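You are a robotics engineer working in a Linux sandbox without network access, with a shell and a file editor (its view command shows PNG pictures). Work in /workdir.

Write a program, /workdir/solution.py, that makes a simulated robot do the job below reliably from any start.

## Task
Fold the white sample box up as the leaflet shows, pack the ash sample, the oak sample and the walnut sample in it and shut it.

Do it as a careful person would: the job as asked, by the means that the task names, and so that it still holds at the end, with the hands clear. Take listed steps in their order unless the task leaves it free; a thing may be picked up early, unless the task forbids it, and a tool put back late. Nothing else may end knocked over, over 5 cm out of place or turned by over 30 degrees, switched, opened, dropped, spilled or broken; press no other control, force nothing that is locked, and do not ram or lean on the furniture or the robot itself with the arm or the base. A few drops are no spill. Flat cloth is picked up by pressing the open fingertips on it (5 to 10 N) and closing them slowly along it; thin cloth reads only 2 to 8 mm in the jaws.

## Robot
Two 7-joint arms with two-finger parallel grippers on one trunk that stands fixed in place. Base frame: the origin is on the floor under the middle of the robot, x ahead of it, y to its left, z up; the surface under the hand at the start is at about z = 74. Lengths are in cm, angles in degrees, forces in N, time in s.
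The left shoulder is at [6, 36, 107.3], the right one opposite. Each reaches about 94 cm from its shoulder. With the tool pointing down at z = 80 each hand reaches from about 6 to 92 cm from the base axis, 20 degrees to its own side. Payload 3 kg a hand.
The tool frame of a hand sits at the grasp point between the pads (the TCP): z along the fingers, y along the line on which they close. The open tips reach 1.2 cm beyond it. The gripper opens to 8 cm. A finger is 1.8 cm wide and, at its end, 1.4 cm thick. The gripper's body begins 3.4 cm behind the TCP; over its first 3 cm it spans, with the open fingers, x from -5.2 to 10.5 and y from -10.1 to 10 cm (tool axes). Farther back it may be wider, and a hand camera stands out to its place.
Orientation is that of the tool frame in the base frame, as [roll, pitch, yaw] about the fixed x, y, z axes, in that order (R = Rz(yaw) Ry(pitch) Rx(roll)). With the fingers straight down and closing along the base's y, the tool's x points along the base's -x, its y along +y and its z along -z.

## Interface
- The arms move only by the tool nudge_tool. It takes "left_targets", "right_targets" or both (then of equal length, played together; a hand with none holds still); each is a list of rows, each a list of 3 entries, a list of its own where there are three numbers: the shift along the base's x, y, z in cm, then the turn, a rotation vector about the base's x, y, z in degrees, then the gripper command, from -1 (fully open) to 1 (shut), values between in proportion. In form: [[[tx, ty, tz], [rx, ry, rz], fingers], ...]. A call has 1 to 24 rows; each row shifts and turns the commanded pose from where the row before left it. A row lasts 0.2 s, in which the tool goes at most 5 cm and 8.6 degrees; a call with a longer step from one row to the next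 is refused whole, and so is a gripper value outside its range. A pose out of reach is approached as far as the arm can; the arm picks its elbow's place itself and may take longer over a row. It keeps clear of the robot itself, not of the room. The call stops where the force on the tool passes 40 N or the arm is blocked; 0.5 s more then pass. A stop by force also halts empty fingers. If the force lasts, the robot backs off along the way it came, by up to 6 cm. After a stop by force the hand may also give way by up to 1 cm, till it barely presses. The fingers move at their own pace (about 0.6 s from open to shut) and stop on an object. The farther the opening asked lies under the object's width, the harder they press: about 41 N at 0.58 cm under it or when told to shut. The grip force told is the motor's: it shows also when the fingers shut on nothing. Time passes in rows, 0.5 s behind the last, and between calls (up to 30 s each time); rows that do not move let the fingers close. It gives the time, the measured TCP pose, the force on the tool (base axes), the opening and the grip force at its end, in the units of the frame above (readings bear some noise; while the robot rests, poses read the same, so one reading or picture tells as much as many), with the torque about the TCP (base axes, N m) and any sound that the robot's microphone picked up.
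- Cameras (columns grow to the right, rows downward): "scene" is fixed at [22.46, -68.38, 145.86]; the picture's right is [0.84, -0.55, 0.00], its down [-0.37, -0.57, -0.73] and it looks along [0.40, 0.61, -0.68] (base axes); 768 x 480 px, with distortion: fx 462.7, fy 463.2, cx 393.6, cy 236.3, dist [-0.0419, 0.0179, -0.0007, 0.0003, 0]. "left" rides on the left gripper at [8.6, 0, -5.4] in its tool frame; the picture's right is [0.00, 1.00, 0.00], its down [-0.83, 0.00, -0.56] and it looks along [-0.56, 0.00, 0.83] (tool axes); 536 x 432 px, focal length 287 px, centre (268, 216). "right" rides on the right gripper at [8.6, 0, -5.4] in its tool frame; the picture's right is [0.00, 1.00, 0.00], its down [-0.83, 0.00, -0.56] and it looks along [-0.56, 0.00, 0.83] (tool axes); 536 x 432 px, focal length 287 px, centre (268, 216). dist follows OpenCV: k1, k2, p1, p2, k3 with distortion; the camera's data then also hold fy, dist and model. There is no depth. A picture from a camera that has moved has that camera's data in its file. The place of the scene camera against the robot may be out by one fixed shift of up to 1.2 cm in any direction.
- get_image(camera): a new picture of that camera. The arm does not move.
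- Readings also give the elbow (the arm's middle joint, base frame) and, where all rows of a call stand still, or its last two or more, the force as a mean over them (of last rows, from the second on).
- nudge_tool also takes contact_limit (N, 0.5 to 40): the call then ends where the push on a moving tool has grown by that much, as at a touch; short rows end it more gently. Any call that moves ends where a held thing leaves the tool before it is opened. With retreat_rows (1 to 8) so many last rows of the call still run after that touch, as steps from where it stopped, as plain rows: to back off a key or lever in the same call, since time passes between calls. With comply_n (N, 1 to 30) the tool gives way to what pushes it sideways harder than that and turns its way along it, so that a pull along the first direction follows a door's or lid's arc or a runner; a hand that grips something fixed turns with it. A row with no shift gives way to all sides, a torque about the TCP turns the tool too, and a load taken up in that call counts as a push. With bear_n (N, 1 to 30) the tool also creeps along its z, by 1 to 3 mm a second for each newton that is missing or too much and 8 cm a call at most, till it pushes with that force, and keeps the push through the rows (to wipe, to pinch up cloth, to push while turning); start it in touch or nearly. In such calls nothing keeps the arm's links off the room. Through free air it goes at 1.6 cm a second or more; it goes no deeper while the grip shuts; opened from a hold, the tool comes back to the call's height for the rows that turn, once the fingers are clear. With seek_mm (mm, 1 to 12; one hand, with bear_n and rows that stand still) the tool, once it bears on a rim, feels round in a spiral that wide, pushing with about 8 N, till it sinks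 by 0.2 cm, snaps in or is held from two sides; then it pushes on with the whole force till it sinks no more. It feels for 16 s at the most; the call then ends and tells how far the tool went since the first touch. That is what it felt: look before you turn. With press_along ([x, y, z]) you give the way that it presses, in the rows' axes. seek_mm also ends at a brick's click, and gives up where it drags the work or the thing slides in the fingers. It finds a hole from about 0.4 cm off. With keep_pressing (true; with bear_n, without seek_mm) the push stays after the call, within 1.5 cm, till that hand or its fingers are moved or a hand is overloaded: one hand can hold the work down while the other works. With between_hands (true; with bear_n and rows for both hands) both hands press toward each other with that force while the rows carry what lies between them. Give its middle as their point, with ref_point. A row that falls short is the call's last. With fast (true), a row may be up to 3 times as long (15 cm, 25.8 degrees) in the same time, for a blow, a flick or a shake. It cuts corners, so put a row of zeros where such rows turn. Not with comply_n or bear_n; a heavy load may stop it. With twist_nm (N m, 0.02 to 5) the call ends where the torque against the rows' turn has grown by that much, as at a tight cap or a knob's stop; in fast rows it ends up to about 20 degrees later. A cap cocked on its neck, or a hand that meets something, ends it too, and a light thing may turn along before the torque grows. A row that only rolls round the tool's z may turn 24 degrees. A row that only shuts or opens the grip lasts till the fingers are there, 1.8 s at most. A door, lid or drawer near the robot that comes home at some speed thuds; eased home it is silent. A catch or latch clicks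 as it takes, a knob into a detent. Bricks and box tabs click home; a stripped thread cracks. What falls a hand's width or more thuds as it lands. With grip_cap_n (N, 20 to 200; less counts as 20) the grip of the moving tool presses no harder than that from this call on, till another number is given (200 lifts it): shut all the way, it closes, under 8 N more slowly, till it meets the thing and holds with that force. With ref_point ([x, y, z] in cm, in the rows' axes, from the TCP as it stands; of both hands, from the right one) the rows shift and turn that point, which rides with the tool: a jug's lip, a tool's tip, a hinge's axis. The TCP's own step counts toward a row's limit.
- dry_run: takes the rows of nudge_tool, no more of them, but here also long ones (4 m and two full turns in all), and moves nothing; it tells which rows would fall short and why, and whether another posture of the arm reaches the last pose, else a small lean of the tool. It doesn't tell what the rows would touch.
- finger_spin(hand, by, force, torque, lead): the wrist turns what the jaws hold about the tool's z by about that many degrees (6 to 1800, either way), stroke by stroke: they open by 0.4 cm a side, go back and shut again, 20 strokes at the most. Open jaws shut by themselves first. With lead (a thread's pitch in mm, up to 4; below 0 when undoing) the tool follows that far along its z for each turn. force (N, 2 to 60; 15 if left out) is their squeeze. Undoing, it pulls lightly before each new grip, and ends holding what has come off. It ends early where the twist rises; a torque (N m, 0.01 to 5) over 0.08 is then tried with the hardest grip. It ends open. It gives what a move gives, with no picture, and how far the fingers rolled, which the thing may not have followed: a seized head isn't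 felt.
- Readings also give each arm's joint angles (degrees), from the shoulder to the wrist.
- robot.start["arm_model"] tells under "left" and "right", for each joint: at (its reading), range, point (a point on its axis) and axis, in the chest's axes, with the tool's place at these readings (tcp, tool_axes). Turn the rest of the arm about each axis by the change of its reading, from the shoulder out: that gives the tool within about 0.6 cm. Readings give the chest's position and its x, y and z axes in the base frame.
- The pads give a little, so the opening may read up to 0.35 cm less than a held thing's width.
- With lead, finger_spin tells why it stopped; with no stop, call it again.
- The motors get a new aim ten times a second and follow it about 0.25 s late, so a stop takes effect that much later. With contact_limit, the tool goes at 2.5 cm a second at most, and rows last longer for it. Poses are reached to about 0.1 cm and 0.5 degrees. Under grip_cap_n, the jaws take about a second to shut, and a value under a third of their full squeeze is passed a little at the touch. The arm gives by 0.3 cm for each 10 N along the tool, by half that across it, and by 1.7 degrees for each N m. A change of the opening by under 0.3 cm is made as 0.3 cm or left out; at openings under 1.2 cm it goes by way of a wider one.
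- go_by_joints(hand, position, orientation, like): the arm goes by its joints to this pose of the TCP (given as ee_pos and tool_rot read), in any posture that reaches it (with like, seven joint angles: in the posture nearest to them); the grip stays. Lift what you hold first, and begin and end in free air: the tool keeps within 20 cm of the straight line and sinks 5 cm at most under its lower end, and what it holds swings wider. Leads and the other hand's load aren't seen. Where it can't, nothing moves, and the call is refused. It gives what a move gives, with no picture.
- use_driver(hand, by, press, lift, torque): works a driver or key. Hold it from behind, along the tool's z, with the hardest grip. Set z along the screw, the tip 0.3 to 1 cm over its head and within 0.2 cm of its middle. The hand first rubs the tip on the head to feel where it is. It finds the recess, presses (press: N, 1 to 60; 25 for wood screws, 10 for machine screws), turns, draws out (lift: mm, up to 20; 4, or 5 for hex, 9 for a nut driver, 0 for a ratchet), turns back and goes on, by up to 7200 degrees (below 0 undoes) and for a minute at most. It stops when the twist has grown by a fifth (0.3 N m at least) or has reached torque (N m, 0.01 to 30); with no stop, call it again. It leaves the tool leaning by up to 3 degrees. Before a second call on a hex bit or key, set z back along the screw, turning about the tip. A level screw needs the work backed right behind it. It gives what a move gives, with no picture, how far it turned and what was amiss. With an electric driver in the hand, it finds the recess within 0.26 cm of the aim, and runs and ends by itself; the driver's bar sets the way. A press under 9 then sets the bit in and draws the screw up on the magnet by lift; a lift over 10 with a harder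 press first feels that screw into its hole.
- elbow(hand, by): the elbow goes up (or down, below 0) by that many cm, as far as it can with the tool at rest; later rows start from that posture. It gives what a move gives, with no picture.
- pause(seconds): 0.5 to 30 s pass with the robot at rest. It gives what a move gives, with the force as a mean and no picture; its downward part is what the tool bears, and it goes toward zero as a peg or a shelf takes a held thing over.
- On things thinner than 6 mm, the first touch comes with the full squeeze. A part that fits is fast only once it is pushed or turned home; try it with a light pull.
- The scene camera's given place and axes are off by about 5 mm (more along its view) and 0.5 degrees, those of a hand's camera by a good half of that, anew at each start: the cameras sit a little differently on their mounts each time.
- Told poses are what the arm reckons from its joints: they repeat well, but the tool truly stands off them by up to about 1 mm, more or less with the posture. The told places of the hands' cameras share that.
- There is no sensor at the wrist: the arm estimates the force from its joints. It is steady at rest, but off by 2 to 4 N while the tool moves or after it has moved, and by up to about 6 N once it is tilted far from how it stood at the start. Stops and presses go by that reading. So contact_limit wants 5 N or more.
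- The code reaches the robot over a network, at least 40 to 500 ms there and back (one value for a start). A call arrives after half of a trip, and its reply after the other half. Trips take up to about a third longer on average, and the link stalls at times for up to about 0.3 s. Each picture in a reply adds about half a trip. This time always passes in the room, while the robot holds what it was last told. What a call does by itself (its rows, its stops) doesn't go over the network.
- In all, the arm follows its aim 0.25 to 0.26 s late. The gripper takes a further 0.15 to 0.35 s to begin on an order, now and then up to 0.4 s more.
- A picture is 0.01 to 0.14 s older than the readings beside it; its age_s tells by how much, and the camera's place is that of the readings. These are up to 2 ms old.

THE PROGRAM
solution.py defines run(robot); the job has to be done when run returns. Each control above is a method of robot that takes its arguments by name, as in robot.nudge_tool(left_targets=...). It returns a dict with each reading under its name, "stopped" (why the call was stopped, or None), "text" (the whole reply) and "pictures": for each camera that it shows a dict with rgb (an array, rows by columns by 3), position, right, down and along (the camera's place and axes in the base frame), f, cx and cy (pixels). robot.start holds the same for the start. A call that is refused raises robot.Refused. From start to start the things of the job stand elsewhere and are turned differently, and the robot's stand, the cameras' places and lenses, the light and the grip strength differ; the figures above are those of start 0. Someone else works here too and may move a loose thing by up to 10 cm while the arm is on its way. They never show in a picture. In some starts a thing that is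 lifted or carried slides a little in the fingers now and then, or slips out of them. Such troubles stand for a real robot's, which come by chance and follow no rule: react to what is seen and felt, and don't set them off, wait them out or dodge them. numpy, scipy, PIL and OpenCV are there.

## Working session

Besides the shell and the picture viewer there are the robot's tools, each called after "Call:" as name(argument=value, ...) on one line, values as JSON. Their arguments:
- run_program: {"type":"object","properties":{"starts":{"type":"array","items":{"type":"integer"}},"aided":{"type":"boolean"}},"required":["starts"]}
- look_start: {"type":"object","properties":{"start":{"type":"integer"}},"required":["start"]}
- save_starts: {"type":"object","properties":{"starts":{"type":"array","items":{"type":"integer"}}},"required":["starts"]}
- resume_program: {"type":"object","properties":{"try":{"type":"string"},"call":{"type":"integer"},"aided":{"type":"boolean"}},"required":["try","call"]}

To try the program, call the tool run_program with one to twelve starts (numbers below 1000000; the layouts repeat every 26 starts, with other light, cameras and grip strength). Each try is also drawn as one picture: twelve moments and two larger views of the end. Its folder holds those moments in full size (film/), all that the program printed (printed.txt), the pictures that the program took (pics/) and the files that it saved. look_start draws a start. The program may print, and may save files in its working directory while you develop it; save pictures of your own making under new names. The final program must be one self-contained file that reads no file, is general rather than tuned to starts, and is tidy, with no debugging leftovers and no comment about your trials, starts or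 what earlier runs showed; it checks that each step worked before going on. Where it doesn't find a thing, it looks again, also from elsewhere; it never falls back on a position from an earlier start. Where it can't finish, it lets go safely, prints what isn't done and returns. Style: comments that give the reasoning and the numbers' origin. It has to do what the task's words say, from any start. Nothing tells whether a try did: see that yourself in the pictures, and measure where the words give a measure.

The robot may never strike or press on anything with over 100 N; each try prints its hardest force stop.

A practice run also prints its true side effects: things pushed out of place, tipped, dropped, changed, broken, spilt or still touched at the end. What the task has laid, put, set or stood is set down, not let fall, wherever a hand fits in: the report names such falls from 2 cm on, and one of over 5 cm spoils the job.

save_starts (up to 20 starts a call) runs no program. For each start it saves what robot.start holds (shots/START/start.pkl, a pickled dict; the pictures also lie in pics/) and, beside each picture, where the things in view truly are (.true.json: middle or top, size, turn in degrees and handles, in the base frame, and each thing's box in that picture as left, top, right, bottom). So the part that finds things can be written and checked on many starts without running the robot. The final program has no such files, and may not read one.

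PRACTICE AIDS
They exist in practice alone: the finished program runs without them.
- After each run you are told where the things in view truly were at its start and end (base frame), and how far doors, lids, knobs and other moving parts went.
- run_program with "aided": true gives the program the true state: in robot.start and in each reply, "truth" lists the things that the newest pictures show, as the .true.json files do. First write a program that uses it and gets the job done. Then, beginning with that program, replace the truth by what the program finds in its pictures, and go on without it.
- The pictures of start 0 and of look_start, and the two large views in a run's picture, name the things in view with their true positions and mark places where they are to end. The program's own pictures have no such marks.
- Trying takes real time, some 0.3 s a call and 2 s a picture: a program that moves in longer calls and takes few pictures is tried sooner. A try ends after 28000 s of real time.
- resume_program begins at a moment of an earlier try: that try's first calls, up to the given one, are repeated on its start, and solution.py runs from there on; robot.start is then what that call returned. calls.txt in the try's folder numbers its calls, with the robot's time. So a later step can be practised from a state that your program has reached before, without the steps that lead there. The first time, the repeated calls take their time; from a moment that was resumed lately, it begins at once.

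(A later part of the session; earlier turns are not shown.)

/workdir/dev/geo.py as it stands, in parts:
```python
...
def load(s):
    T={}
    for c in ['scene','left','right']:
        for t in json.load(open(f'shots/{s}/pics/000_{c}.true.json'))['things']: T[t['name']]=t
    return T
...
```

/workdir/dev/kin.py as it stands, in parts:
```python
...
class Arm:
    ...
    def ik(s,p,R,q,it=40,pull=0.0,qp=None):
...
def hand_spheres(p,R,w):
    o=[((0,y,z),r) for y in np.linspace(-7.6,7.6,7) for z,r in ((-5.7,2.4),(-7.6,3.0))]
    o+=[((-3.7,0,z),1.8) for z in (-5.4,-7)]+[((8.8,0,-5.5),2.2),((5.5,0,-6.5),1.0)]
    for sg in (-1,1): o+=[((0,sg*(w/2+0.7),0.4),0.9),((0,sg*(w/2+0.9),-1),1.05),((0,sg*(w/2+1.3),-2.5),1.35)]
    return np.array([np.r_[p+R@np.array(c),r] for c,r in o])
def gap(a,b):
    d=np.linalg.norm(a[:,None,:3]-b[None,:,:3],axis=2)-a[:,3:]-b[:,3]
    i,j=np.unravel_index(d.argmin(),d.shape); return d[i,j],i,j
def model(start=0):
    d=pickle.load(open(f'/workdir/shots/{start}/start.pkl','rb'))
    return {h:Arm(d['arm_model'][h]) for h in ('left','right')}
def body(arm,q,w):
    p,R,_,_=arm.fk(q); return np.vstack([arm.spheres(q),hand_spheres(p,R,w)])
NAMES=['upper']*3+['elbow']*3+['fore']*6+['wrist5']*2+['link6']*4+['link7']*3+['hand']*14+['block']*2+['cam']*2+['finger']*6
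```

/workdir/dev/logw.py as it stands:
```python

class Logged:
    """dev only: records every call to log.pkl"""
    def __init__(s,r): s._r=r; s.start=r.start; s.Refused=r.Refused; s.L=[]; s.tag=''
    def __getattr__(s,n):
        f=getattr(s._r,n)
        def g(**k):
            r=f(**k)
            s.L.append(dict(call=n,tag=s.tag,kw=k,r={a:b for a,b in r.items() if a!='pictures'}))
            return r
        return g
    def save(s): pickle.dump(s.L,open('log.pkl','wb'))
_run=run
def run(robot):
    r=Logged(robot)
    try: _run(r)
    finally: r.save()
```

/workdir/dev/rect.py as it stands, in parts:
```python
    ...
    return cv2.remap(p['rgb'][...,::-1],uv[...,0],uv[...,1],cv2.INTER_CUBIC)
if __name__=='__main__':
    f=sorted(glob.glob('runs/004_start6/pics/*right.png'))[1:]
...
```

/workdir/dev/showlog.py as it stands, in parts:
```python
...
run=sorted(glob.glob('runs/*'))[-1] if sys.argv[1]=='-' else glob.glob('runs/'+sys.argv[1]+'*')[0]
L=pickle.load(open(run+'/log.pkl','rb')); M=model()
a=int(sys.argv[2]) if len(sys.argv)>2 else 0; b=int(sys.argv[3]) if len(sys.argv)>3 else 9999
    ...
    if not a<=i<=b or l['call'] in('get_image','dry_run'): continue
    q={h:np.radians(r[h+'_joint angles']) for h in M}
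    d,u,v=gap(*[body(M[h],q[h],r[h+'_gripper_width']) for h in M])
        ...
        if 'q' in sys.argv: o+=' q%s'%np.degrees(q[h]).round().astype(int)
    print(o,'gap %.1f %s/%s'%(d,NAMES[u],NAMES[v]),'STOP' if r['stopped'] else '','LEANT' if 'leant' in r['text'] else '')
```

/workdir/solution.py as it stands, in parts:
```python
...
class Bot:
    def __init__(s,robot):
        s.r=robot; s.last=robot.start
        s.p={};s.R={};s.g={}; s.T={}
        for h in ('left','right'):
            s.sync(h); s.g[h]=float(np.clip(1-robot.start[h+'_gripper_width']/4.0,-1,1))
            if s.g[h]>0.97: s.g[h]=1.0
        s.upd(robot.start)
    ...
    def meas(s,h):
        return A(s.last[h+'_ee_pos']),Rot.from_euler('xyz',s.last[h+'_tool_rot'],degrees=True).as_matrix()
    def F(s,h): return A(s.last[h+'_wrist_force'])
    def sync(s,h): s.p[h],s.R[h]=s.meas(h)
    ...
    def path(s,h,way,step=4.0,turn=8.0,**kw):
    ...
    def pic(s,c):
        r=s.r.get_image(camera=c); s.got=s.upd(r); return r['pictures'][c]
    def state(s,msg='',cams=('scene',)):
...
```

Call:
resume_program(try="012_start10", call=21, aided=true)

```text
start 10: the program ran to its end; ended at 500 s after 59 calls; force stops 0; side effects: sample box is still touched; picture: runs/014_start10/film.png
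truly, at the start (base frame, cm): white sample box middle [52.4, -2.3, 74.1], turned 164.0 degrees; ash sample middle [82.0, 19.7, 74.8], turned 18.0 degrees; white sample box inside top [52.3, -2.4, 74.3], turned 164.0 degrees; oak sample middle [59.0, 27.0, 74.8], turned -86.0 degrees; walnut sample middle [70.5, 22.2, 74.8], turned -104.0 degrees; white sample box back wall middle [49.3, -12.9, 74.1], turned to -0.0 degrees (shut 90.0, open 0.0); white sample box right back ear middle [38.2, -9.7, 74.1], turned to 0.0 degrees (shut 90.0, open 0.0); white sample box right side middle [41.2, 1.0, 74.1], turned to -0.0 degrees (shut 90.0, open 0.0); white sample box left back ear middle [60.4, -16.1, 74.1], turned to 0.0 degrees (shut 90.0, open 0.0); white sample box left side middle [63.5, -5.5, 74.1], turned to 0.0 degrees (shut 90.0, open 0.0); white sample box lid middle [46.3, -23.1, 74.1], turned to -0.0 degrees (shut 90.0, open 0.0); white sample box front wall middle [55.5, 8.4, 74.1], turned to -0.0 degrees (shut 90.0, open 0.0); white sample box right lid wing middle [36.1, -20.5, 74.1], turned to 0.0 degrees (shut 90.0, open 0.0); white sample box right front ear middle [44.4, 11.8, 74.1], turned to -0.0 degrees (shut 90.0, open 0.0); white sample box wall top middle [56.3, 11.1, 74.1], turned to -0.0 degrees (shut 90.0, open 0.0); white sample box left lid wing middle [56.4, -26.4, 74.1], turned to 0.0 degrees (shut 90.0, open 0.0)
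truly, at the end (base frame, cm): white sample box middle [52.5, -2.4, 74.1], turned 163.0 degrees; ash sample middle [82.0, 19.7, 74.8], turned 18.0 degrees; white sample box inside top [52.4, -2.6, 74.3], turned 163.0 degrees; oak sample middle [59.0, 27.0, 74.8], turned -86.0 degrees; walnut sample middle [70.5, 22.2, 74.8], turned -104.0 degrees; white sample box left side middle [61.7, -5.3, 76.6], turned to 78.9 degrees (shut 90.0, open 0.0); white sample box left back ear middle [58.4, -15.8, 76.6], turned to 0.0 degrees (shut 90.0, open 0.0); white sample box front wall middle [55.8, 8.2, 74.2], turned to 0.1 degrees (shut 90.0, open 0.0); white sample box right side middle [41.4, 1.0, 74.2], turned to 0.2 degrees (shut 90.0, open 0.0); white sample box wall top middle [56.6, 10.9, 74.2], turned to -0.0 degrees (shut 90.0, open 0.0); white sample box right front ear middle [44.7, 11.7, 74.2], turned to 0.0 degrees (shut 90.0, open 0.0); white sample box back wall middle [49.2, -13.1, 74.1], turned to 0.0 degrees (shut 90.0, open 0.0); white sample box inner wall middle [57.4, 13.5, 74.2], turned to -0.0 degrees (shut 90.0, open 0.0); white sample box left front ear middle [65.0, 5.5, 76.6], turned to 0.0 degrees (shut 90.0, open 0.0); white sample box right back ear middle [38.1, -9.6, 74.2], turned to 0.1 degrees (shut 90.0, open 0.0); white sample box left lid wing middle [56.1, -26.6, 74.2], turned to -0.0 degrees (shut 90.0, open 0.0)
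truly, parts that move: white sample box back wall turns from 90 (shut) to 0 (open) degrees: -0 at the start, -0 to -0 on the way, 0 at the end; white sample box right back ear turns from 90 (shut) to 0 (open) degrees: 0 at the start, 0 to 0.1 on the way, 0.1 at the end; white sample box right side turns from 90 (shut) to 0 (open) degrees: -0 at the start, -0 to 0.2 on the way, 0.2 at the end; white sample box left back ear turns from 90 (shut) to 0 (open) degrees: 0 at the start, 0 to 0 on the way, 0 at the end; white sample box left side turns from 90 (shut) to 0 (open) degrees: 0 at the start, 0 to 132.9 on the way, 78.9 at the end; white sample box lid turns from 90 (shut) to 0 (open) degrees: -0 at the start, -0 to -0 on the way, -0 at the end; white sample box front wall turns from 90 (shut) to 0 (open) degrees: -0 at the start, -0 to 0.1 on the way, 0.1 at the end; white sample box right lid wing turns from 90 (shut) to 0 (open) degrees: 0 at the start, 0 to 0 on the way, 0 at the end
start t=34 box [52.3, -2.4, 74.1] 163/0 LS=47 | unseen ['LID', 'RW', 'FL']
hold 0 130.7 130.7 free 66.1
hold 15 131.1 131.4 free 78.0
hold 15 132.2 132.7 free 78.9
hold 30 132.9 132.9 free 79.0
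hold 60 131.9 132.3 free 79.0
hold 180 131.9 132.4 free 79.0
78.9
78.9
78.9
78.9
```

```bash
cd /workdir
cat > dev/motion.py <<'EOF'
import math
import numpy as np
import cv2
from scipy.spatial.transform import Rotation

X, Y, Z = np.eye(3)
DOWN = np.diag([-1.0, 1.0, -1.0])


def vec(*a):
    return np.array(a, float)


def unit(v):
    return np.asarray(v, float) / np.linalg.norm(v)


def sind(a):
    return np.sin(np.radians(a))


def cosd(a):
    return np.cos(np.radians(a))


def rot(axis, degrees):
    return cv2.Rodrigues(unit(axis) * math.radians(degrees))[0]


class Pose:
    """A tool pose: place, turn about the upright, and the lean of the hand's body (degrees toward x and y)."""

    def __init__(self, p, yaw=0.0, lean=(0, 0)):
        self.p, self.yaw, self.lean = np.array(p, float), float(yaw), np.array(lean, float)[:2]

    @property
    def R(self):
        swing = cv2.Rodrigues(np.radians(vec(-self.lean[1], self.lean[0], 0)))[0]
        return swing @ rot(Z, self.yaw) @ DOWN

    def __add__(self, shift):
        return Pose(self.p + shift, self.yaw, self.lean)

    def at_height(self, z):
        return Pose((self.p[0], self.p[1], z), self.yaw, self.lean)

    def toward(self, other, k):
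        return Pose(self.p + k * (other.p - self.p), self.yaw + k * (other.yaw - self.yaw),
                    self.lean + k * (other.lean - self.lean))

    @staticmethod
    def of(p, R, near_yaw):
        up = -R[:, 2]
        flat = math.hypot(up[0], up[1])
        lean = up[:2] * math.degrees(math.atan2(flat, up[2])) / max(flat, 1e-9)
        twist = Pose(p, 0, lean).R.T @ R
        yaw = -math.degrees(math.atan2(twist[1, 0], twist[0, 0]))
        return Pose(p, near_yaw + (yaw - near_yaw + 180) % 360 - 180, lean)


class Hand:
    def __init__(self, rig, name, near_yaw=0):
        self.rig, self.name = rig, name
        self.pose = Pose((0, 0, 0), near_yaw)
        self.pose = self.measured()
        self.opening = self.read('gripper_width')
        if self.opening < 0.2: self.opening = 0

    def read(self, what):
        return np.array(self.rig.reply[f'{self.name}_{what}'], float)

    def measured(self):
        R = Rotation.from_euler('xyz', self.read('tool_rot'), degrees=True).as_matrix()
        return Pose.of(self.read('ee_pos'), R, self.pose.yaw)

    def rows(self, way, step, grip):
        rows, here = [], self.pose
        for goal in way:
            swing = math.hypot(goal.yaw - here.yaw, np.linalg.norm(goal.lean - here.lean))
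            n = max(1, math.ceil(max(np.linalg.norm(goal.p - here.p) / step, swing / 7.5) - 1e-9))
            stops = [here.toward(goal, i / n) for i in range(n + 1)]
            for a, b in zip(stops, stops[1:]):
                turn = Rotation.from_matrix(b.R @ a.R.T).as_rotvec(degrees=True)
                rows.append([(b.p - a.p).tolist(), turn.tolist(), grip])
            here = goal
        return rows

    def move(self, *way, step=4.0, opening=None, **options):
        if opening is not None:
            self.opening = opening
        way = way or (self.pose,)
        rows = self.rows(way, step, float(np.clip(1 - self.opening / 4, -1, 1)))
        free = True
        for i in range(0, len(rows), 24):
            reply = self.rig.call('nudge_tool', **{self.name + '_targets': rows[i:i + 24]}, **options)
            free = not reply['stopped'] and 'short by' not in reply['text']
            if not free:
                break
        self.pose = way[-1]
        if not free or 'bear_n' in options:
            self.pose = self.measured()
        return free

    def bear(self, newtons, along, *way, wait=6, keep=False):
        return self.move(*[self.pose] * wait, *way, bear_n=newtons, press_along=list(map(float, along)),
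                         **({'keep_pressing': True} if keep else {}))
EOF
cat > dev/aid.py <<'EOF'

import pickle
np.set_printoptions(suppress=True, linewidth=200, precision=2)
SH={'left side':'LS','right side':'RS','left front ear':'LFE','right front ear':'RFE','left back ear':'LBE','right back ear':'RBE','front wall':'FW','wall top':'WT','inner wall':'IW','back wall':'BW','lid':'LID','left lid wing':'LW','right lid wing':'RW','lid flap':'FL'}
PIV={'LS':(9.15,0),'RS':(-9.15,0),'FW':(0,8.66),'BW':(0,-8.66)}
class Box:
    def __init__(s,x=0,y=0,turn=0,z=74.0): s.c=vec(x,y,z); s.turn=turn
    @property
    def R(s): return rot(Z,s.turn)
    def point(s,p): return s.c+s.R@np.asarray(p,float)
    def local(s,p): return (np.asarray(p,float)-s.c)@s.R
    def pose(s,p,yaw,lean=(0,0),ref=(0,0,1.2)):
        q=Pose(s.point(p),yaw+s.turn,s.R[:2,:2]@np.array(lean,float))
        return q+-(q.R@np.array(ref,float))
class Rig:
    def __init__(s,robot,yaws=(0,0)):
        s.robot=robot; s.reply=robot.start; s.T={}; s.box=Box(); s.a={}
        s.left=Hand(s,'left',yaws[0]); s.right=Hand(s,'right',yaws[1]); s.upd(robot.start)
    def call(s,name,**kw):
        s.reply=getattr(s.robot,name)(**kw)
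        ex=' | '.join(l for l in s.reply['text'].split('\n') if l.strip() and not l.startswith(('t:','left_','right_','chest')) and 'joints allow' not in l and not l.startswith('stops so far') and 'as was asked' not in l and name!='get_image')
        if ex: print('   !',len(s.robot.L),ex[:170])
        return s.reply
    def upd(s,r):
        got={}
        for t in r.get('truth',[]) or []:
            n=t['name'].replace('white sample box','').strip() or 'box'; got[SH.get(n,n)]=t
        s.T.update(got)
        if 'box' in got:
            c=vec(*got['box']['centre']); th=(got['box']['yaw']-180+180)%360-180
            k=[n for n in PIV if n in got]
            if len(k)>=3:
                P=np.array([PIV[n] for n in k]); Q=np.array([got[n]['pivot'][:2] for n in k])
                H=(P-P.mean(0)).T@(Q-Q.mean(0)); th=math.degrees(math.atan2(H[0,1]-H[1,0],H[0,0]+H[1,1]))
                c[:2]=Q.mean(0)-rot(Z,th)[:2,:2]@P.mean(0)
            s.box.c[:2]=c[:2]; s.box.turn=th
        s.a.update({k:got[k]['now'] for k in SH.values() if k in got})
        return got
    def look(s,msg='',cams=('scene',)):
        got={}
        for c in cams: got.update(s.upd(s.call('get_image',camera=c)))
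        print('[%d] %s t=%.0f box %s %.1f%s'%(len(s.robot.L),msg,s.reply['t'],s.box.c[:2],s.box.turn,' TILT %s'%got['box']['tilt'] if got.get('box',{}).get('tilt') else ''),
              ' '.join('%s=%.0f'%(k,got[k]['now']) if k in got else k+'?' for k in SH.values() if abs(s.a.get(k,0))>1.5))
    def info(s,h,msg=''):
        m=h.measured(); print('    ',msg,h.name[0],s.box.local(m.p),'err',(m.p-h.pose.p)@s.box.R,'F',h.read('wrist_force')@s.box.R,'w',h.read('gripper_width'))
    def pause(s,t): s.call('pause',seconds=t)
EOF
cat > dev/steps.py <<'EOF'

def pad(hand_pose_R, out, opening=8.0):
    """tool offset of the lower edge of the pad that faces against `out`"""
    return vec(0, math.copysign(opening/2, hand_pose_R[:,1]@out), 1.2)

def travel(h, goal, opening=None, high=11):
    top=max(74+high, goal.p[2])
    way=[h.pose.at_height(max(top,h.pose.p[2]))] if h.pose.p[2]<top-0.1 else []
    if way: h.move(*way)
    h.move(goal.at_height(top), opening=opening)
    return h.move(goal)

def hold(g, h, x, y, yaw, lean, opening=8, n=26):
    goal=g.box.pose((x,y,0.3),yaw,lean)
    travel(h, goal+Z*1.3, opening)
    h.move(goal+Z*-1, step=0.3, contact_limit=8)
    h.bear(n,-Z,wait=8,keep=True)

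def arc(out,L,a): return L*(out*cosd(a)+Z*sind(a))

def lift_edge(g,h,hinge,out,L,yaw,lean,upto,first=24,over=False):
    """hinge, out in box frame"""
    b=g.box; o=b.R@out
    lean=np.array(lean,float)+(0 if over else 2.5*out[:2])
    ref=pad(b.pose((0,0,0),yaw,lean).R,o)
    P=lambda p: b.pose(p,yaw,lean,ref)
    edge=hinge+out*L
    travel(h,P(edge+out*0.6+Z*1.2),8)
    if over:
        h.move(P(edge+out*0.6-Z*0.6),step=0.5,contact_limit=8); a0=0
    else:
        h.move(P(edge+out*0.6-Z*0.8),step=0.2,contact_limit=5); p0=h.pose
        h.move(h.pose+o*-1.5,step=0.1,contact_limit=6); p=h.pose
        h.bear(14,-o,*[p+(arc(o,L,a)-o*L) for a in np.linspace(0,first,6)[1:]])
        h.move(h.pose+o*(0.8+L*(1-cosd(first))),p0+Z*0.15); a0=8
    h.move(h.pose+o*-2,step=0.2,contact_limit=6); p=h.pose
    h.bear(10,-o,*[p+(arc(o,L,a)-arc(o,L,a0)) for a in np.linspace(a0,50,8)[1:]],wait=4)
    g.info(h,'stage2')
    E=lambda a,off: P(hinge+Z*(0.15-0.8)+arc(out,L,a)+out*(0.15*sind(a)+off))
    h.move(*[E(a,-0.2) for a in np.linspace(55,upto,3)],step=0.7)
    h.move(*[E(a,0.8) for a in np.linspace(upto,upto*0.45,4)],step=1.5)

def overfold(g,h,hinge,out,L,yaw,lean,rest,goal,wait=12,opening=8):
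    b=g.box; o=b.R@out
    ref=pad(b.pose((0,0,0),yaw,lean).R,o,opening) if opening else None
    if ref is None:
        ref=vec(math.copysign(0.9,-b.pose((0,0,0),yaw,lean).R[:,0]@o),0,1.2)
    P=lambda p: b.pose(p,yaw,lean,ref)
    def E(a,off=0.0):
        if a<=90: return P(hinge+Z*(0.15-0.9)+arc(out,L,a)+out*(0.15*sind(a)+off))
        return P(hinge+Z*0.15+arc(out,L-0.9,a)+arc(out,0.15+off,a-90))
    travel(h,E(rest,1.0),opening)
    h.move(*[E(a) for a in np.linspace(rest,goal,12)],step=0.7)
    g.info(h,'over'); g.pause(wait); g.look('held')
    h.move(*[E(a,0.6) for a in np.linspace(goal,goal*0.55,6)],step=1.5)

def ear(g,h,sx,sy,yaw,lean,side=84,goal=150,wait=4):
    b=g.box
    u=vec(sx*cosd(side),0,sind(side)); n=vec(-sx*sind(side),0,cosd(side))
    def E(f,off=0.0):
        d=sy*Y*cosd(f)+n*sind(f); m=-sy*Y*sind(f)+n*cosd(f)
        q=vec(sx*9.15,sy*8.32,0.15)+u*2.6+d*4.2-m*(0.15+off+1.7*abs(cosd(f))+0.9*abs(sind(f)))
        return b.pose((q[0],q[1],2.4),yaw,lean)
    travel(h,E(0,1.5),0)
    h.move(*[E(f) for f in np.linspace(0,goal,12)],step=1.0); g.pause(wait)
    h.move(*[E(f,0.5) for f in np.linspace(goal,goal*0.5,6)],step=1.5)

def away(h,high=13):
    h.move(h.pose.at_height(74+high))

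def drag(g,x,y,turn=0):
    h=g.right; b=g.box
    for k in range(3):
        if math.hypot(b.c[0]-x,b.c[1]-y)<0.7 and abs(b.turn-turn)<2: break
        hold(g,h,0,-2,90,(0,0),n=10)
        end=Box(x,y,turn).pose((0,-2,0.3),90).at_height(h.pose.p[2])
        h.move(*[h.pose.toward(end,k) for k in np.linspace(0,1,14)[1:]],bear_n=10,press_along=[0,0,-1])
        away(h); g.look('dragged')

def sides(g):
    L,R=g.left,g.right
    travel(R,g.box.pose((8,-12,12),90,(0,-20)))
    hold(g,L,0,4.5,-90,(0,15))
    lift_edge(g,R,vec(9.15,-4.5,0),X,4.95,90,(0,-20),68); g.look('far up')
    lift_edge(g,R,vec(-9.15,-4.5,0),-X,4.95,90,(0,-20),68,over=True); g.look('near up')
    away(R)
    hold(g,L,0,16.6,-90,(0,15))
    for sx,k in ((1,'LS'),(-1,'RS')):
        overfold(g,R,vec(sx*9.15,3,0),sx*X,4.95,90,(0,-15),34,143); away(R); g.look('over')

def ears(g):
    L,R=g.left,g.right
    for sx in (1,-1): ear(g,R,sx,-1,90,(0,0)); away(R); g.look('back ear')
    away(L)
    hold(g,R,0,-16,90,(0,-10))
    for sx in (1,-1): ear(g,L,sx,1,-90,(0,0)); away(L); g.look('front ear')
EOF
cat > dev/t1.py <<'EOF'
def run(robot):
    g=Rig(robot); g.look('start')
    drag(g,49,-4)
    sides(g); ears(g)
EOF
cat > dev/mk.sh <<'EOF'
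cd /workdir; cat dev/motion.py dev/aid.py dev/steps.py dev/t1.py dev/logw.py > solution.py; python3 -m py_compile solution.py
EOF
sh dev/mk.sh
```

```text
(no output)
```

Call:
run_program(starts=[10], aided=true)

```text
start 10: the program crashed; ended at 0 s after 1 calls; force stops 0; side effects: none; picture: runs/015_start10/film.png
truly, at the start (base frame, cm): white sample box middle [52.4, -2.3, 74.1], turned 164.0 degrees; ash sample middle [82.0, 19.7, 74.8], turned 18.0 degrees; white sample box inside top [52.3, -2.4, 74.3], turned 164.0 degrees; oak sample middle [59.0, 27.0, 74.8], turned -86.0 degrees; walnut sample middle [70.5, 22.2, 74.8], turned -104.0 degrees; white sample box back wall middle [49.3, -12.9, 74.1], turned to -0.0 degrees (shut 90.0, open 0.0); white sample box right back ear middle [38.2, -9.7, 74.1], turned to 0.0 degrees (shut 90.0, open 0.0); white sample box right side middle [41.2, 1.0, 74.1], turned to -0.0 degrees (shut 90.0, open 0.0); white sample box left back ear middle [60.4, -16.1, 74.1], turned to 0.0 degrees (shut 90.0, open 0.0); white sample box left side middle [63.5, -5.5, 74.1], turned to 0.0 degrees (shut 90.0, open 0.0); white sample box lid middle [46.3, -23.1, 74.1], turned to -0.0 degrees (shut 90.0, open 0.0); white sample box front wall middle [55.5, 8.4, 74.1], turned to -0.0 degrees (shut 90.0, open 0.0); white sample box right lid wing middle [36.1, -20.5, 74.1], turned to 0.0 degrees (shut 90.0, open 0.0); white sample box right front ear middle [44.4, 11.8, 74.1], turned to -0.0 degrees (shut 90.0, open 0.0); white sample box wall top middle [56.3, 11.1, 74.1], turned to -0.0 degrees (shut 90.0, open 0.0); white sample box left lid wing middle [56.4, -26.4, 74.1], turned to 0.0 degrees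 (shut 90.0, open 0.0)
truly, at the end (base frame, cm): white sample box middle [52.4, -2.3, 74.1], turned 164.0 degrees; ash sample middle [82.0, 19.7, 74.8], turned 18.0 degrees; white sample box inside top [52.3, -2.4, 74.3], turned 164.0 degrees; oak sample middle [59.0, 27.0, 74.8], turned -86.0 degrees; walnut sample middle [70.5, 22.2, 74.8], turned -104.0 degrees; white sample box back wall middle [49.3, -12.9, 74.1], turned to -0.0 degrees (shut 90.0, open 0.0); white sample box right back ear middle [38.2, -9.7, 74.1], turned to 0.0 degrees (shut 90.0, open 0.0); white sample box right side middle [41.2, 1.0, 74.1], turned to -0.0 degrees (shut 90.0, open 0.0); white sample box left back ear middle [60.4, -16.1, 74.1], turned to 0.0 degrees (shut 90.0, open 0.0); white sample box left side middle [63.5, -5.5, 74.1], turned to 0.0 degrees (shut 90.0, open 0.0); white sample box lid middle [46.3, -23.1, 74.1], turned to -0.0 degrees (shut 90.0, open 0.0); white sample box front wall middle [55.5, 8.4, 74.1], turned to -0.0 degrees (shut 90.0, open 0.0); white sample box right lid wing middle [36.1, -20.5, 74.1], turned to 0.0 degrees (shut 90.0, open 0.0); white sample box right front ear middle [44.4, 11.8, 74.1], turned to -0.0 degrees (shut 90.0, open 0.0); white sample box wall top middle [56.3, 11.1, 74.1], turned to -0.0 degrees (shut 90.0, open 0.0); white sample box left lid wing middle [56.4, -26.4, 74.1], turned to 0.0 degrees (shut 90.0, open 0.0)
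truly, parts that move: white sample box back wall turns from 90 (shut) to 0 (open) degrees: -0 at the start, -0 to -0 on the way, -0 at the end; white sample box right back ear turns from 90 (shut) to 0 (open) degrees: 0 at the start, 0 to 0 on the way, 0 at the end; white sample box right side turns from 90 (shut) to 0 (open) degrees: -0 at the start, -0 to -0 on the way, -0 at the end; white sample box left back ear turns from 90 (shut) to 0 (open) degrees: 0 at the start, 0 to 0 on the way, 0 at the end; white sample box left side turns from 90 (shut) to 0 (open) degrees: 0 at the start, 0 to 0 on the way, 0 at the end; white sample box lid turns from 90 (shut) to 0 (open) degrees: -0 at the start, -0 to -0 on the way, -0 at the end; white sample box front wall turns from 90 (shut) to 0 (open) degrees: -0 at the start, -0 to -0 on the way, -0 at the end; white sample box right lid wing turns from 90 (shut) to 0 (open) degrees: 0 at the start, 0 to 0 on the way, 0 at the end
Traceback (most recent call last):
  File "solution.py", line 268, in run
    try: _run(r)
         ~~~~^^^
  File "solution.py", line 250, in run
    g=Rig(robot); g.look('start')
                  ~~~~~~^^^^^^^^^
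  File "solution.py", line 148, in look
    print('[%d] %s t=%.0f box %s %.1f%s'%(len(s.robot.L),msg,s.reply['t'],s.box.c[:2],s.box.turn,' TILT %s'%got['box']['tilt'] if got.get('box',{}).get('tilt') else ''),
                                                             ~~~~~~~^^^^^
KeyError: 't'
```

```bash
cd /workdir; python3 - <<'EOF'
s=open('dev/aid.py').read()
s=s.replace("""        s.reply=getattr(s.robot,name)(**kw)
""","""        r=getattr(s.robot,name)(**kw)
        if name=='get_image': return r
        s.reply=r
""")
open('dev/aid.py','w').write(s)
EOF
cat > dev/mock.py <<'EOF'
"""kinematic stand-in: reports reach, joint limits and arm/arm gaps of a program"""
import sys,pickle,runpy,traceback; sys.path.insert(0,'/workdir/dev')
from kin import *
np.set_printoptions(suppress=True,linewidth=200,precision=1)
class Refused(Exception): pass
class Mock:
    Refused=Refused
    def __init__(s,start=10,box=None,log=None):
        s.M=model(start); d=pickle.load(open(f'/workdir/shots/{start}/start.pkl','rb')); s.d=d
        src=d if log is None else log
        s.q={h:np.radians(src[h+'_joint angles']) for h in s.M}; s.w={h:src[h+'_gripper_width'] for h in s.M}
        s.p={h:np.array(src[h+'_ee_pos']) for h in s.M}; s.R={h:Rot.from_euler('xyz',src[h+'_tool_rot'],degrees=True).as_matrix() for h in s.M}
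        s.box=box; s.t=0; s.n=0; s.start=dict(d); s.start.update(s.reply()); s.start['truth']=s.truth(); s.quiet=False
    def truth(s): return [dict(name='white sample box',centre=[s.box[0],s.box[1],74.1],yaw=s.box[2]+180,tilt=0)] if s.box else []
    def reply(s,stopped=None):
        r=dict(stopped=stopped,text='',t=s.t)
        for h in s.M:
            r.update({h+'_ee_pos':list(s.p[h]),h+'_tool_rot':list(Rot.from_matrix(s.R[h]).as_euler('xyz',degrees=True)),h+'_wrist_force':[0,0,0],h+'_wrist_torque':[0,0,0],h+'_gripper_width':s.w[h],h+'_grasp_force':0,h+'_joint angles':list(np.degrees(s.q[h]))})
        return r
    def get_image(s,camera): s.n+=1; return dict(truth=s.truth(),pictures=s.d['pictures'],text='')
    def pause(s,seconds): s.n+=1; s.t+=seconds; return s.reply()
    def nudge_tool(s,left_targets=None,right_targets=None,**k):
        s.n+=1; T={h:t for h,t in (('left',left_targets),('right',right_targets)) if t}
        n=len(next(iter(T.values()))); assert 1<=n<=24 and all(len(t)==n for t in T.values())
        worst=(99,); bad={}; stopped=None; low=99
        for i in range(n):
            for h,t in T.items():
                d,rv,g=t[i]; assert np.linalg.norm(d)<=5.001 and np.linalg.norm(rv)<=8.6 and -1<=g<=1,(d,rv,g)
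                s.p[h]=s.p[h]+d; s.R[h]=Rot.from_rotvec(rv,degrees=True).as_matrix()@s.R[h]; s.w[h]=4*(1-g)
                tips=min((s.p[h]+s.R[h]@np.array([0,sg*(s.w[h]/2+1.0),1.2]))[2] for sg in (-1,1))
                if 'contact_limit' in k:
                    if d[2]<-0.05 and tips<74.1 and k['contact_limit']<8.5 and not (k['contact_limit']==8 and d[2]<-0.35): s.p[h][2]+=74.1-tips; stopped='touch'
                    if abs(d[2])<0.01 and k['contact_limit']==6 and (i+1)*np.linalg.norm(d)>0.55: stopped='touch'
                s.q[h],e=s.M[h].ik(s.p[h],s.R[h],s.q[h],it=30)
                if e>0.3: bad[h]='%s unreachable by %.1f q=%s'%(h,e,np.degrees(s.q[h]).round())
                elif np.degrees(s.q[h][3])<35: bad.setdefault(h,'%s nearly stretched q4=%.0f'%(h,np.degrees(s.q[h][3])))
                hs=hand_spheres(s.p[h],s.R[h],s.w[h])[:18]; low=min(low,(hs[:,2]-hs[:,3]).min()-74)
            d,u,v=gap(*[body(s.M[h],s.q[h],s.w[h]) for h in s.M]); worst=min(worst,(d,NAMES[u],NAMES[v]))
            s.t+=0.2
            if stopped: break
        s.t+=0.7
        if worst[0]<2.5 or bad or low<0.7:
            where=[f.name+':%d'%f.lineno for f in traceback.extract_stack() if f.filename.endswith('solution.py') and f.name not in('g','call','move','run','bear')]
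            print('  MOCK',s.n,'>'.join(where),'gap %.1f %s/%s'%worst if worst[0]<2.5 else '',*bad.values(),'low %.1f'%low if low<0.7 else '')
        return s.reply(stopped)
if __name__=='__main__':
    import os,io,contextlib; os.chdir('/tmp')
    box=tuple(map(float,sys.argv[1].split(',')))
    log=None
    if len(sys.argv)>2:
        import glob; L=pickle.load(open(glob.glob('/workdir/runs/'+sys.argv[2]+'*')[0]+'/log.pkl','rb'))
        log=[l['r'] for l in L[:int(sys.argv[3]) if len(sys.argv)>3 else None] if 'left_ee_pos' in l['r']][-1]
    m=Mock(10,box,log); f=io.StringIO()
    try:
        with contextlib.redirect_stdout(f): runpy.run_path('/workdir/solution.py')['run'](m)
    finally: print('\n'.join(l for l in f.getvalue().split('\n') if 'MOCK' in l)[:5000]); print('mock done',m.n,'calls',round(m.t),'s')
EOF
sh dev/mk.sh; python3 dev/mock.py 49,-4,0; sed -i 's/drag(g,49,-4)/drag(g,63,0)/' solution.py;  python3 dev/mock.py 63,0,0; sh dev/mk.sh
```

```text
  MOCK 22 sides:239>lift_edge:184  low 0.5
  MOCK 23 sides:239>lift_edge:190  low 0.5
  MOCK 24 sides:239>lift_edge:191  low 0.5
mock done 82 calls 167 s
  MOCK 22 sides:239>lift_edge:184  low 0.5
  MOCK 23 sides:239>lift_edge:190  low 0.5
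  MOCK 24 sides:239>lift_edge:191  low 0.5
mock done 82 calls 167 s
```

```bash
cd /workdir; ls dev; cat dev/motion.py dev/aid.py
```

```text
aid.py
base0.py
base1.py
geo.py
kin.py
logw.py
mk.sh
mock.py
mont.py
motion.py
rect.py
showlog.py
steps.py
t1.py
top.py
import math
import numpy as np
import cv2
from scipy.spatial.transform import Rotation

X, Y, Z = np.eye(3)
DOWN = np.diag([-1.0, 1.0, -1.0])


def vec(*a):
    return np.array(a, float)


def unit(v):
    return np.asarray(v, float) / np.linalg.norm(v)


def sind(a):
    return np.sin(np.radians(a))


def cosd(a):
    return np.cos(np.radians(a))


def rot(axis, degrees):
    return cv2.Rodrigues(unit(axis) * math.radians(degrees))[0]


class Pose:
    """A tool pose: place, turn about the upright, and the lean of the hand's body (degrees toward x and y)."""

    def __init__(self, p, yaw=0.0, lean=(0, 0)):
        self.p, self.yaw, self.lean = np.array(p, float), float(yaw), np.array(lean, float)[:2]

    @property
    def R(self):
        swing = cv2.Rodrigues(np.radians(vec(-self.lean[1], self.lean[0], 0)))[0]
        return swing @ rot(Z, self.yaw) @ DOWN

    def __add__(self, shift):
        return Pose(self.p + shift, self.yaw, self.lean)

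    def at_height(self, z):
        return Pose((self.p[0], self.p[1], z), self.yaw, self.lean)

    def toward(self, other, k):
        return Pose(self.p + k * (other.p - self.p), self.yaw + k * (other.yaw - self.yaw),
                    self.lean + k * (other.lean - self.lean))

    @staticmethod
    def of(p, R, near_yaw):
        up = -R[:, 2]
        flat = math.hypot(up[0], up[1])
        lean = up[:2] * math.degrees(math.atan2(flat, up[2])) / max(flat, 1e-9)
        twist = Pose(p, 0, lean).R.T @ R
        yaw = -math.degrees(math.atan2(twist[1, 0], twist[0, 0]))
        return Pose(p, near_yaw + (yaw - near_yaw + 180) % 360 - 180, lean)


class Hand:
    def __init__(self, rig, name, near_yaw=0):
        self.rig, self.name = rig, name
        self.pose = Pose((0, 0, 0), near_yaw)
        self.pose = self.measured()
        self.opening = self.read('gripper_width')
        if self.opening < 0.2: self.opening = 0

    def read(self, what):
        return np.array(self.rig.reply[f'{self.name}_{what}'], float)

    def measured(self):
        R = Rotation.from_euler('xyz', self.read('tool_rot'), degrees=True).as_matrix()
        return Pose.of(self.read('ee_pos'), R, self.pose.yaw)

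    def rows(self, way, step, grip):
        rows, here = [], self.pose
        for goal in way:
            swing = math.hypot(goal.yaw - here.yaw, np.linalg.norm(goal.lean - here.lean))
            n = max(1, math.ceil(max(np.linalg.norm(goal.p - here.p) / step, swing / 7.5) - 1e-9))
            stops = [here.toward(goal, i / n) for i in range(n + 1)]
            for a, b in zip(stops, stops[1:]):
                turn = Rotation.from_matrix(b.R @ a.R.T).as_rotvec(degrees=True)
                rows.append([(b.p - a.p).tolist(), turn.tolist(), grip])
            here = goal
        return rows

    def move(self, *way, step=4.0, opening=None, **options):
        if opening is not None:
            self.opening = opening
        way = way or (self.pose,)
        rows = self.rows(way, step, float(np.clip(1 - self.opening / 4, -1, 1)))
        free = True
        for i in range(0, len(rows), 24):
            reply = self.rig.call('nudge_tool', **{self.name + '_targets': rows[i:i + 24]}, **options)
            free = not reply['stopped'] and 'short by' not in reply['text']
            if not free:
                break
        self.pose = way[-1]
        if not free or 'bear_n' in options:
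            self.pose = self.measured()
        return free

    def bear(self, newtons, along, *way, wait=6, keep=False):
        return self.move(*[self.pose] * wait, *way, bear_n=newtons, press_along=list(map(float, along)),
                         **({'keep_pressing': True} if keep else {}))

import pickle
np.set_printoptions(suppress=True, linewidth=200, precision=2)
SH={'left side':'LS','right side':'RS','left front ear':'LFE','right front ear':'RFE','left back ear':'LBE','right back ear':'RBE','front wall':'FW','wall top':'WT','inner wall':'IW','back wall':'BW','lid':'LID','left lid wing':'LW','right lid wing':'RW','lid flap':'FL'}
PIV={'LS':(9.15,0),'RS':(-9.15,0),'FW':(0,8.66),'BW':(0,-8.66)}
class Box:
    def __init__(s,x=0,y=0,turn=0,z=74.0): s.c=vec(x,y,z); s.turn=turn
    @property
    def R(s): return rot(Z,s.turn)
    def point(s,p): return s.c+s.R@np.asarray(p,float)
    def local(s,p): return (np.asarray(p,float)-s.c)@s.R
    def pose(s,p,yaw,lean=(0,0),ref=(0,0,1.2)):
        q=Pose(s.point(p),yaw+s.turn,s.R[:2,:2]@np.array(lean,float))
        return q+-(q.R@np.array(ref,float))
class Rig:
    def __init__(s,robot,yaws=(0,0)):
        s.robot=robot; s.reply=robot.start; s.T={}; s.box=Box(); s.a={}
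        s.left=Hand(s,'left',yaws[0]); s.right=Hand(s,'right',yaws[1]); s.upd(robot.start)
    def call(s,name,**kw):
        r=getattr(s.robot,name)(**kw)
        if name=='get_image': return r
        s.reply=r
        ex=' | '.join(l for l in s.reply['text'].split('\n') if l.strip() and not l.startswith(('t:','left_','right_','chest')) and 'joints allow' not in l and not l.startswith('stops so far') and 'as was asked' not in l and name!='get_image')
        if ex: print('   !',len(s.robot.L),ex[:170])
        return s.reply
    def upd(s,r):
        got={}
        for t in r.get('truth',[]) or []:
            n=t['name'].replace('white sample box','').strip() or 'box'; got[SH.get(n,n)]=t
        s.T.update(got)
        if 'box' in got:
            c=vec(*got['box']['centre']); th=(got['box']['yaw']-180+180)%360-180
            k=[n for n in PIV if n in got]
            if len(k)>=3:
                P=np.array([PIV[n] for n in k]); Q=np.array([got[n]['pivot'][:2] for n in k])
                H=(P-P.mean(0)).T@(Q-Q.mean(0)); th=math.degrees(math.atan2(H[0,1]-H[1,0],H[0,0]+H[1,1]))
                c[:2]=Q.mean(0)-rot(Z,th)[:2,:2]@P.mean(0)
            s.box.c[:2]=c[:2]; s.box.turn=th
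        s.a.update({k:got[k]['now'] for k in SH.values() if k in got})
        return got
    def look(s,msg='',cams=('scene',)):
        got={}
        for c in cams: got.update(s.upd(s.call('get_image',camera=c)))
        print('[%d] %s t=%.0f box %s %.1f%s'%(len(s.robot.L),msg,s.reply['t'],s.box.c[:2],s.box.turn,' TILT %s'%got['box']['tilt'] if got.get('box',{}).get('tilt') else ''),
              ' '.join('%s=%.0f'%(k,got[k]['now']) if k in got else k+'?' for k in SH.values() if abs(s.a.get(k,0))>1.5))
    def info(s,h,msg=''):
        m=h.measured(); print('    ',msg,h.name[0],s.box.local(m.p),'err',(m.p-h.pose.p)@s.box.R,'F',h.read('wrist_force')@s.box.R,'w',h.read('gripper_width'))
    def pause(s,t): s.call('pause',seconds=t)
```

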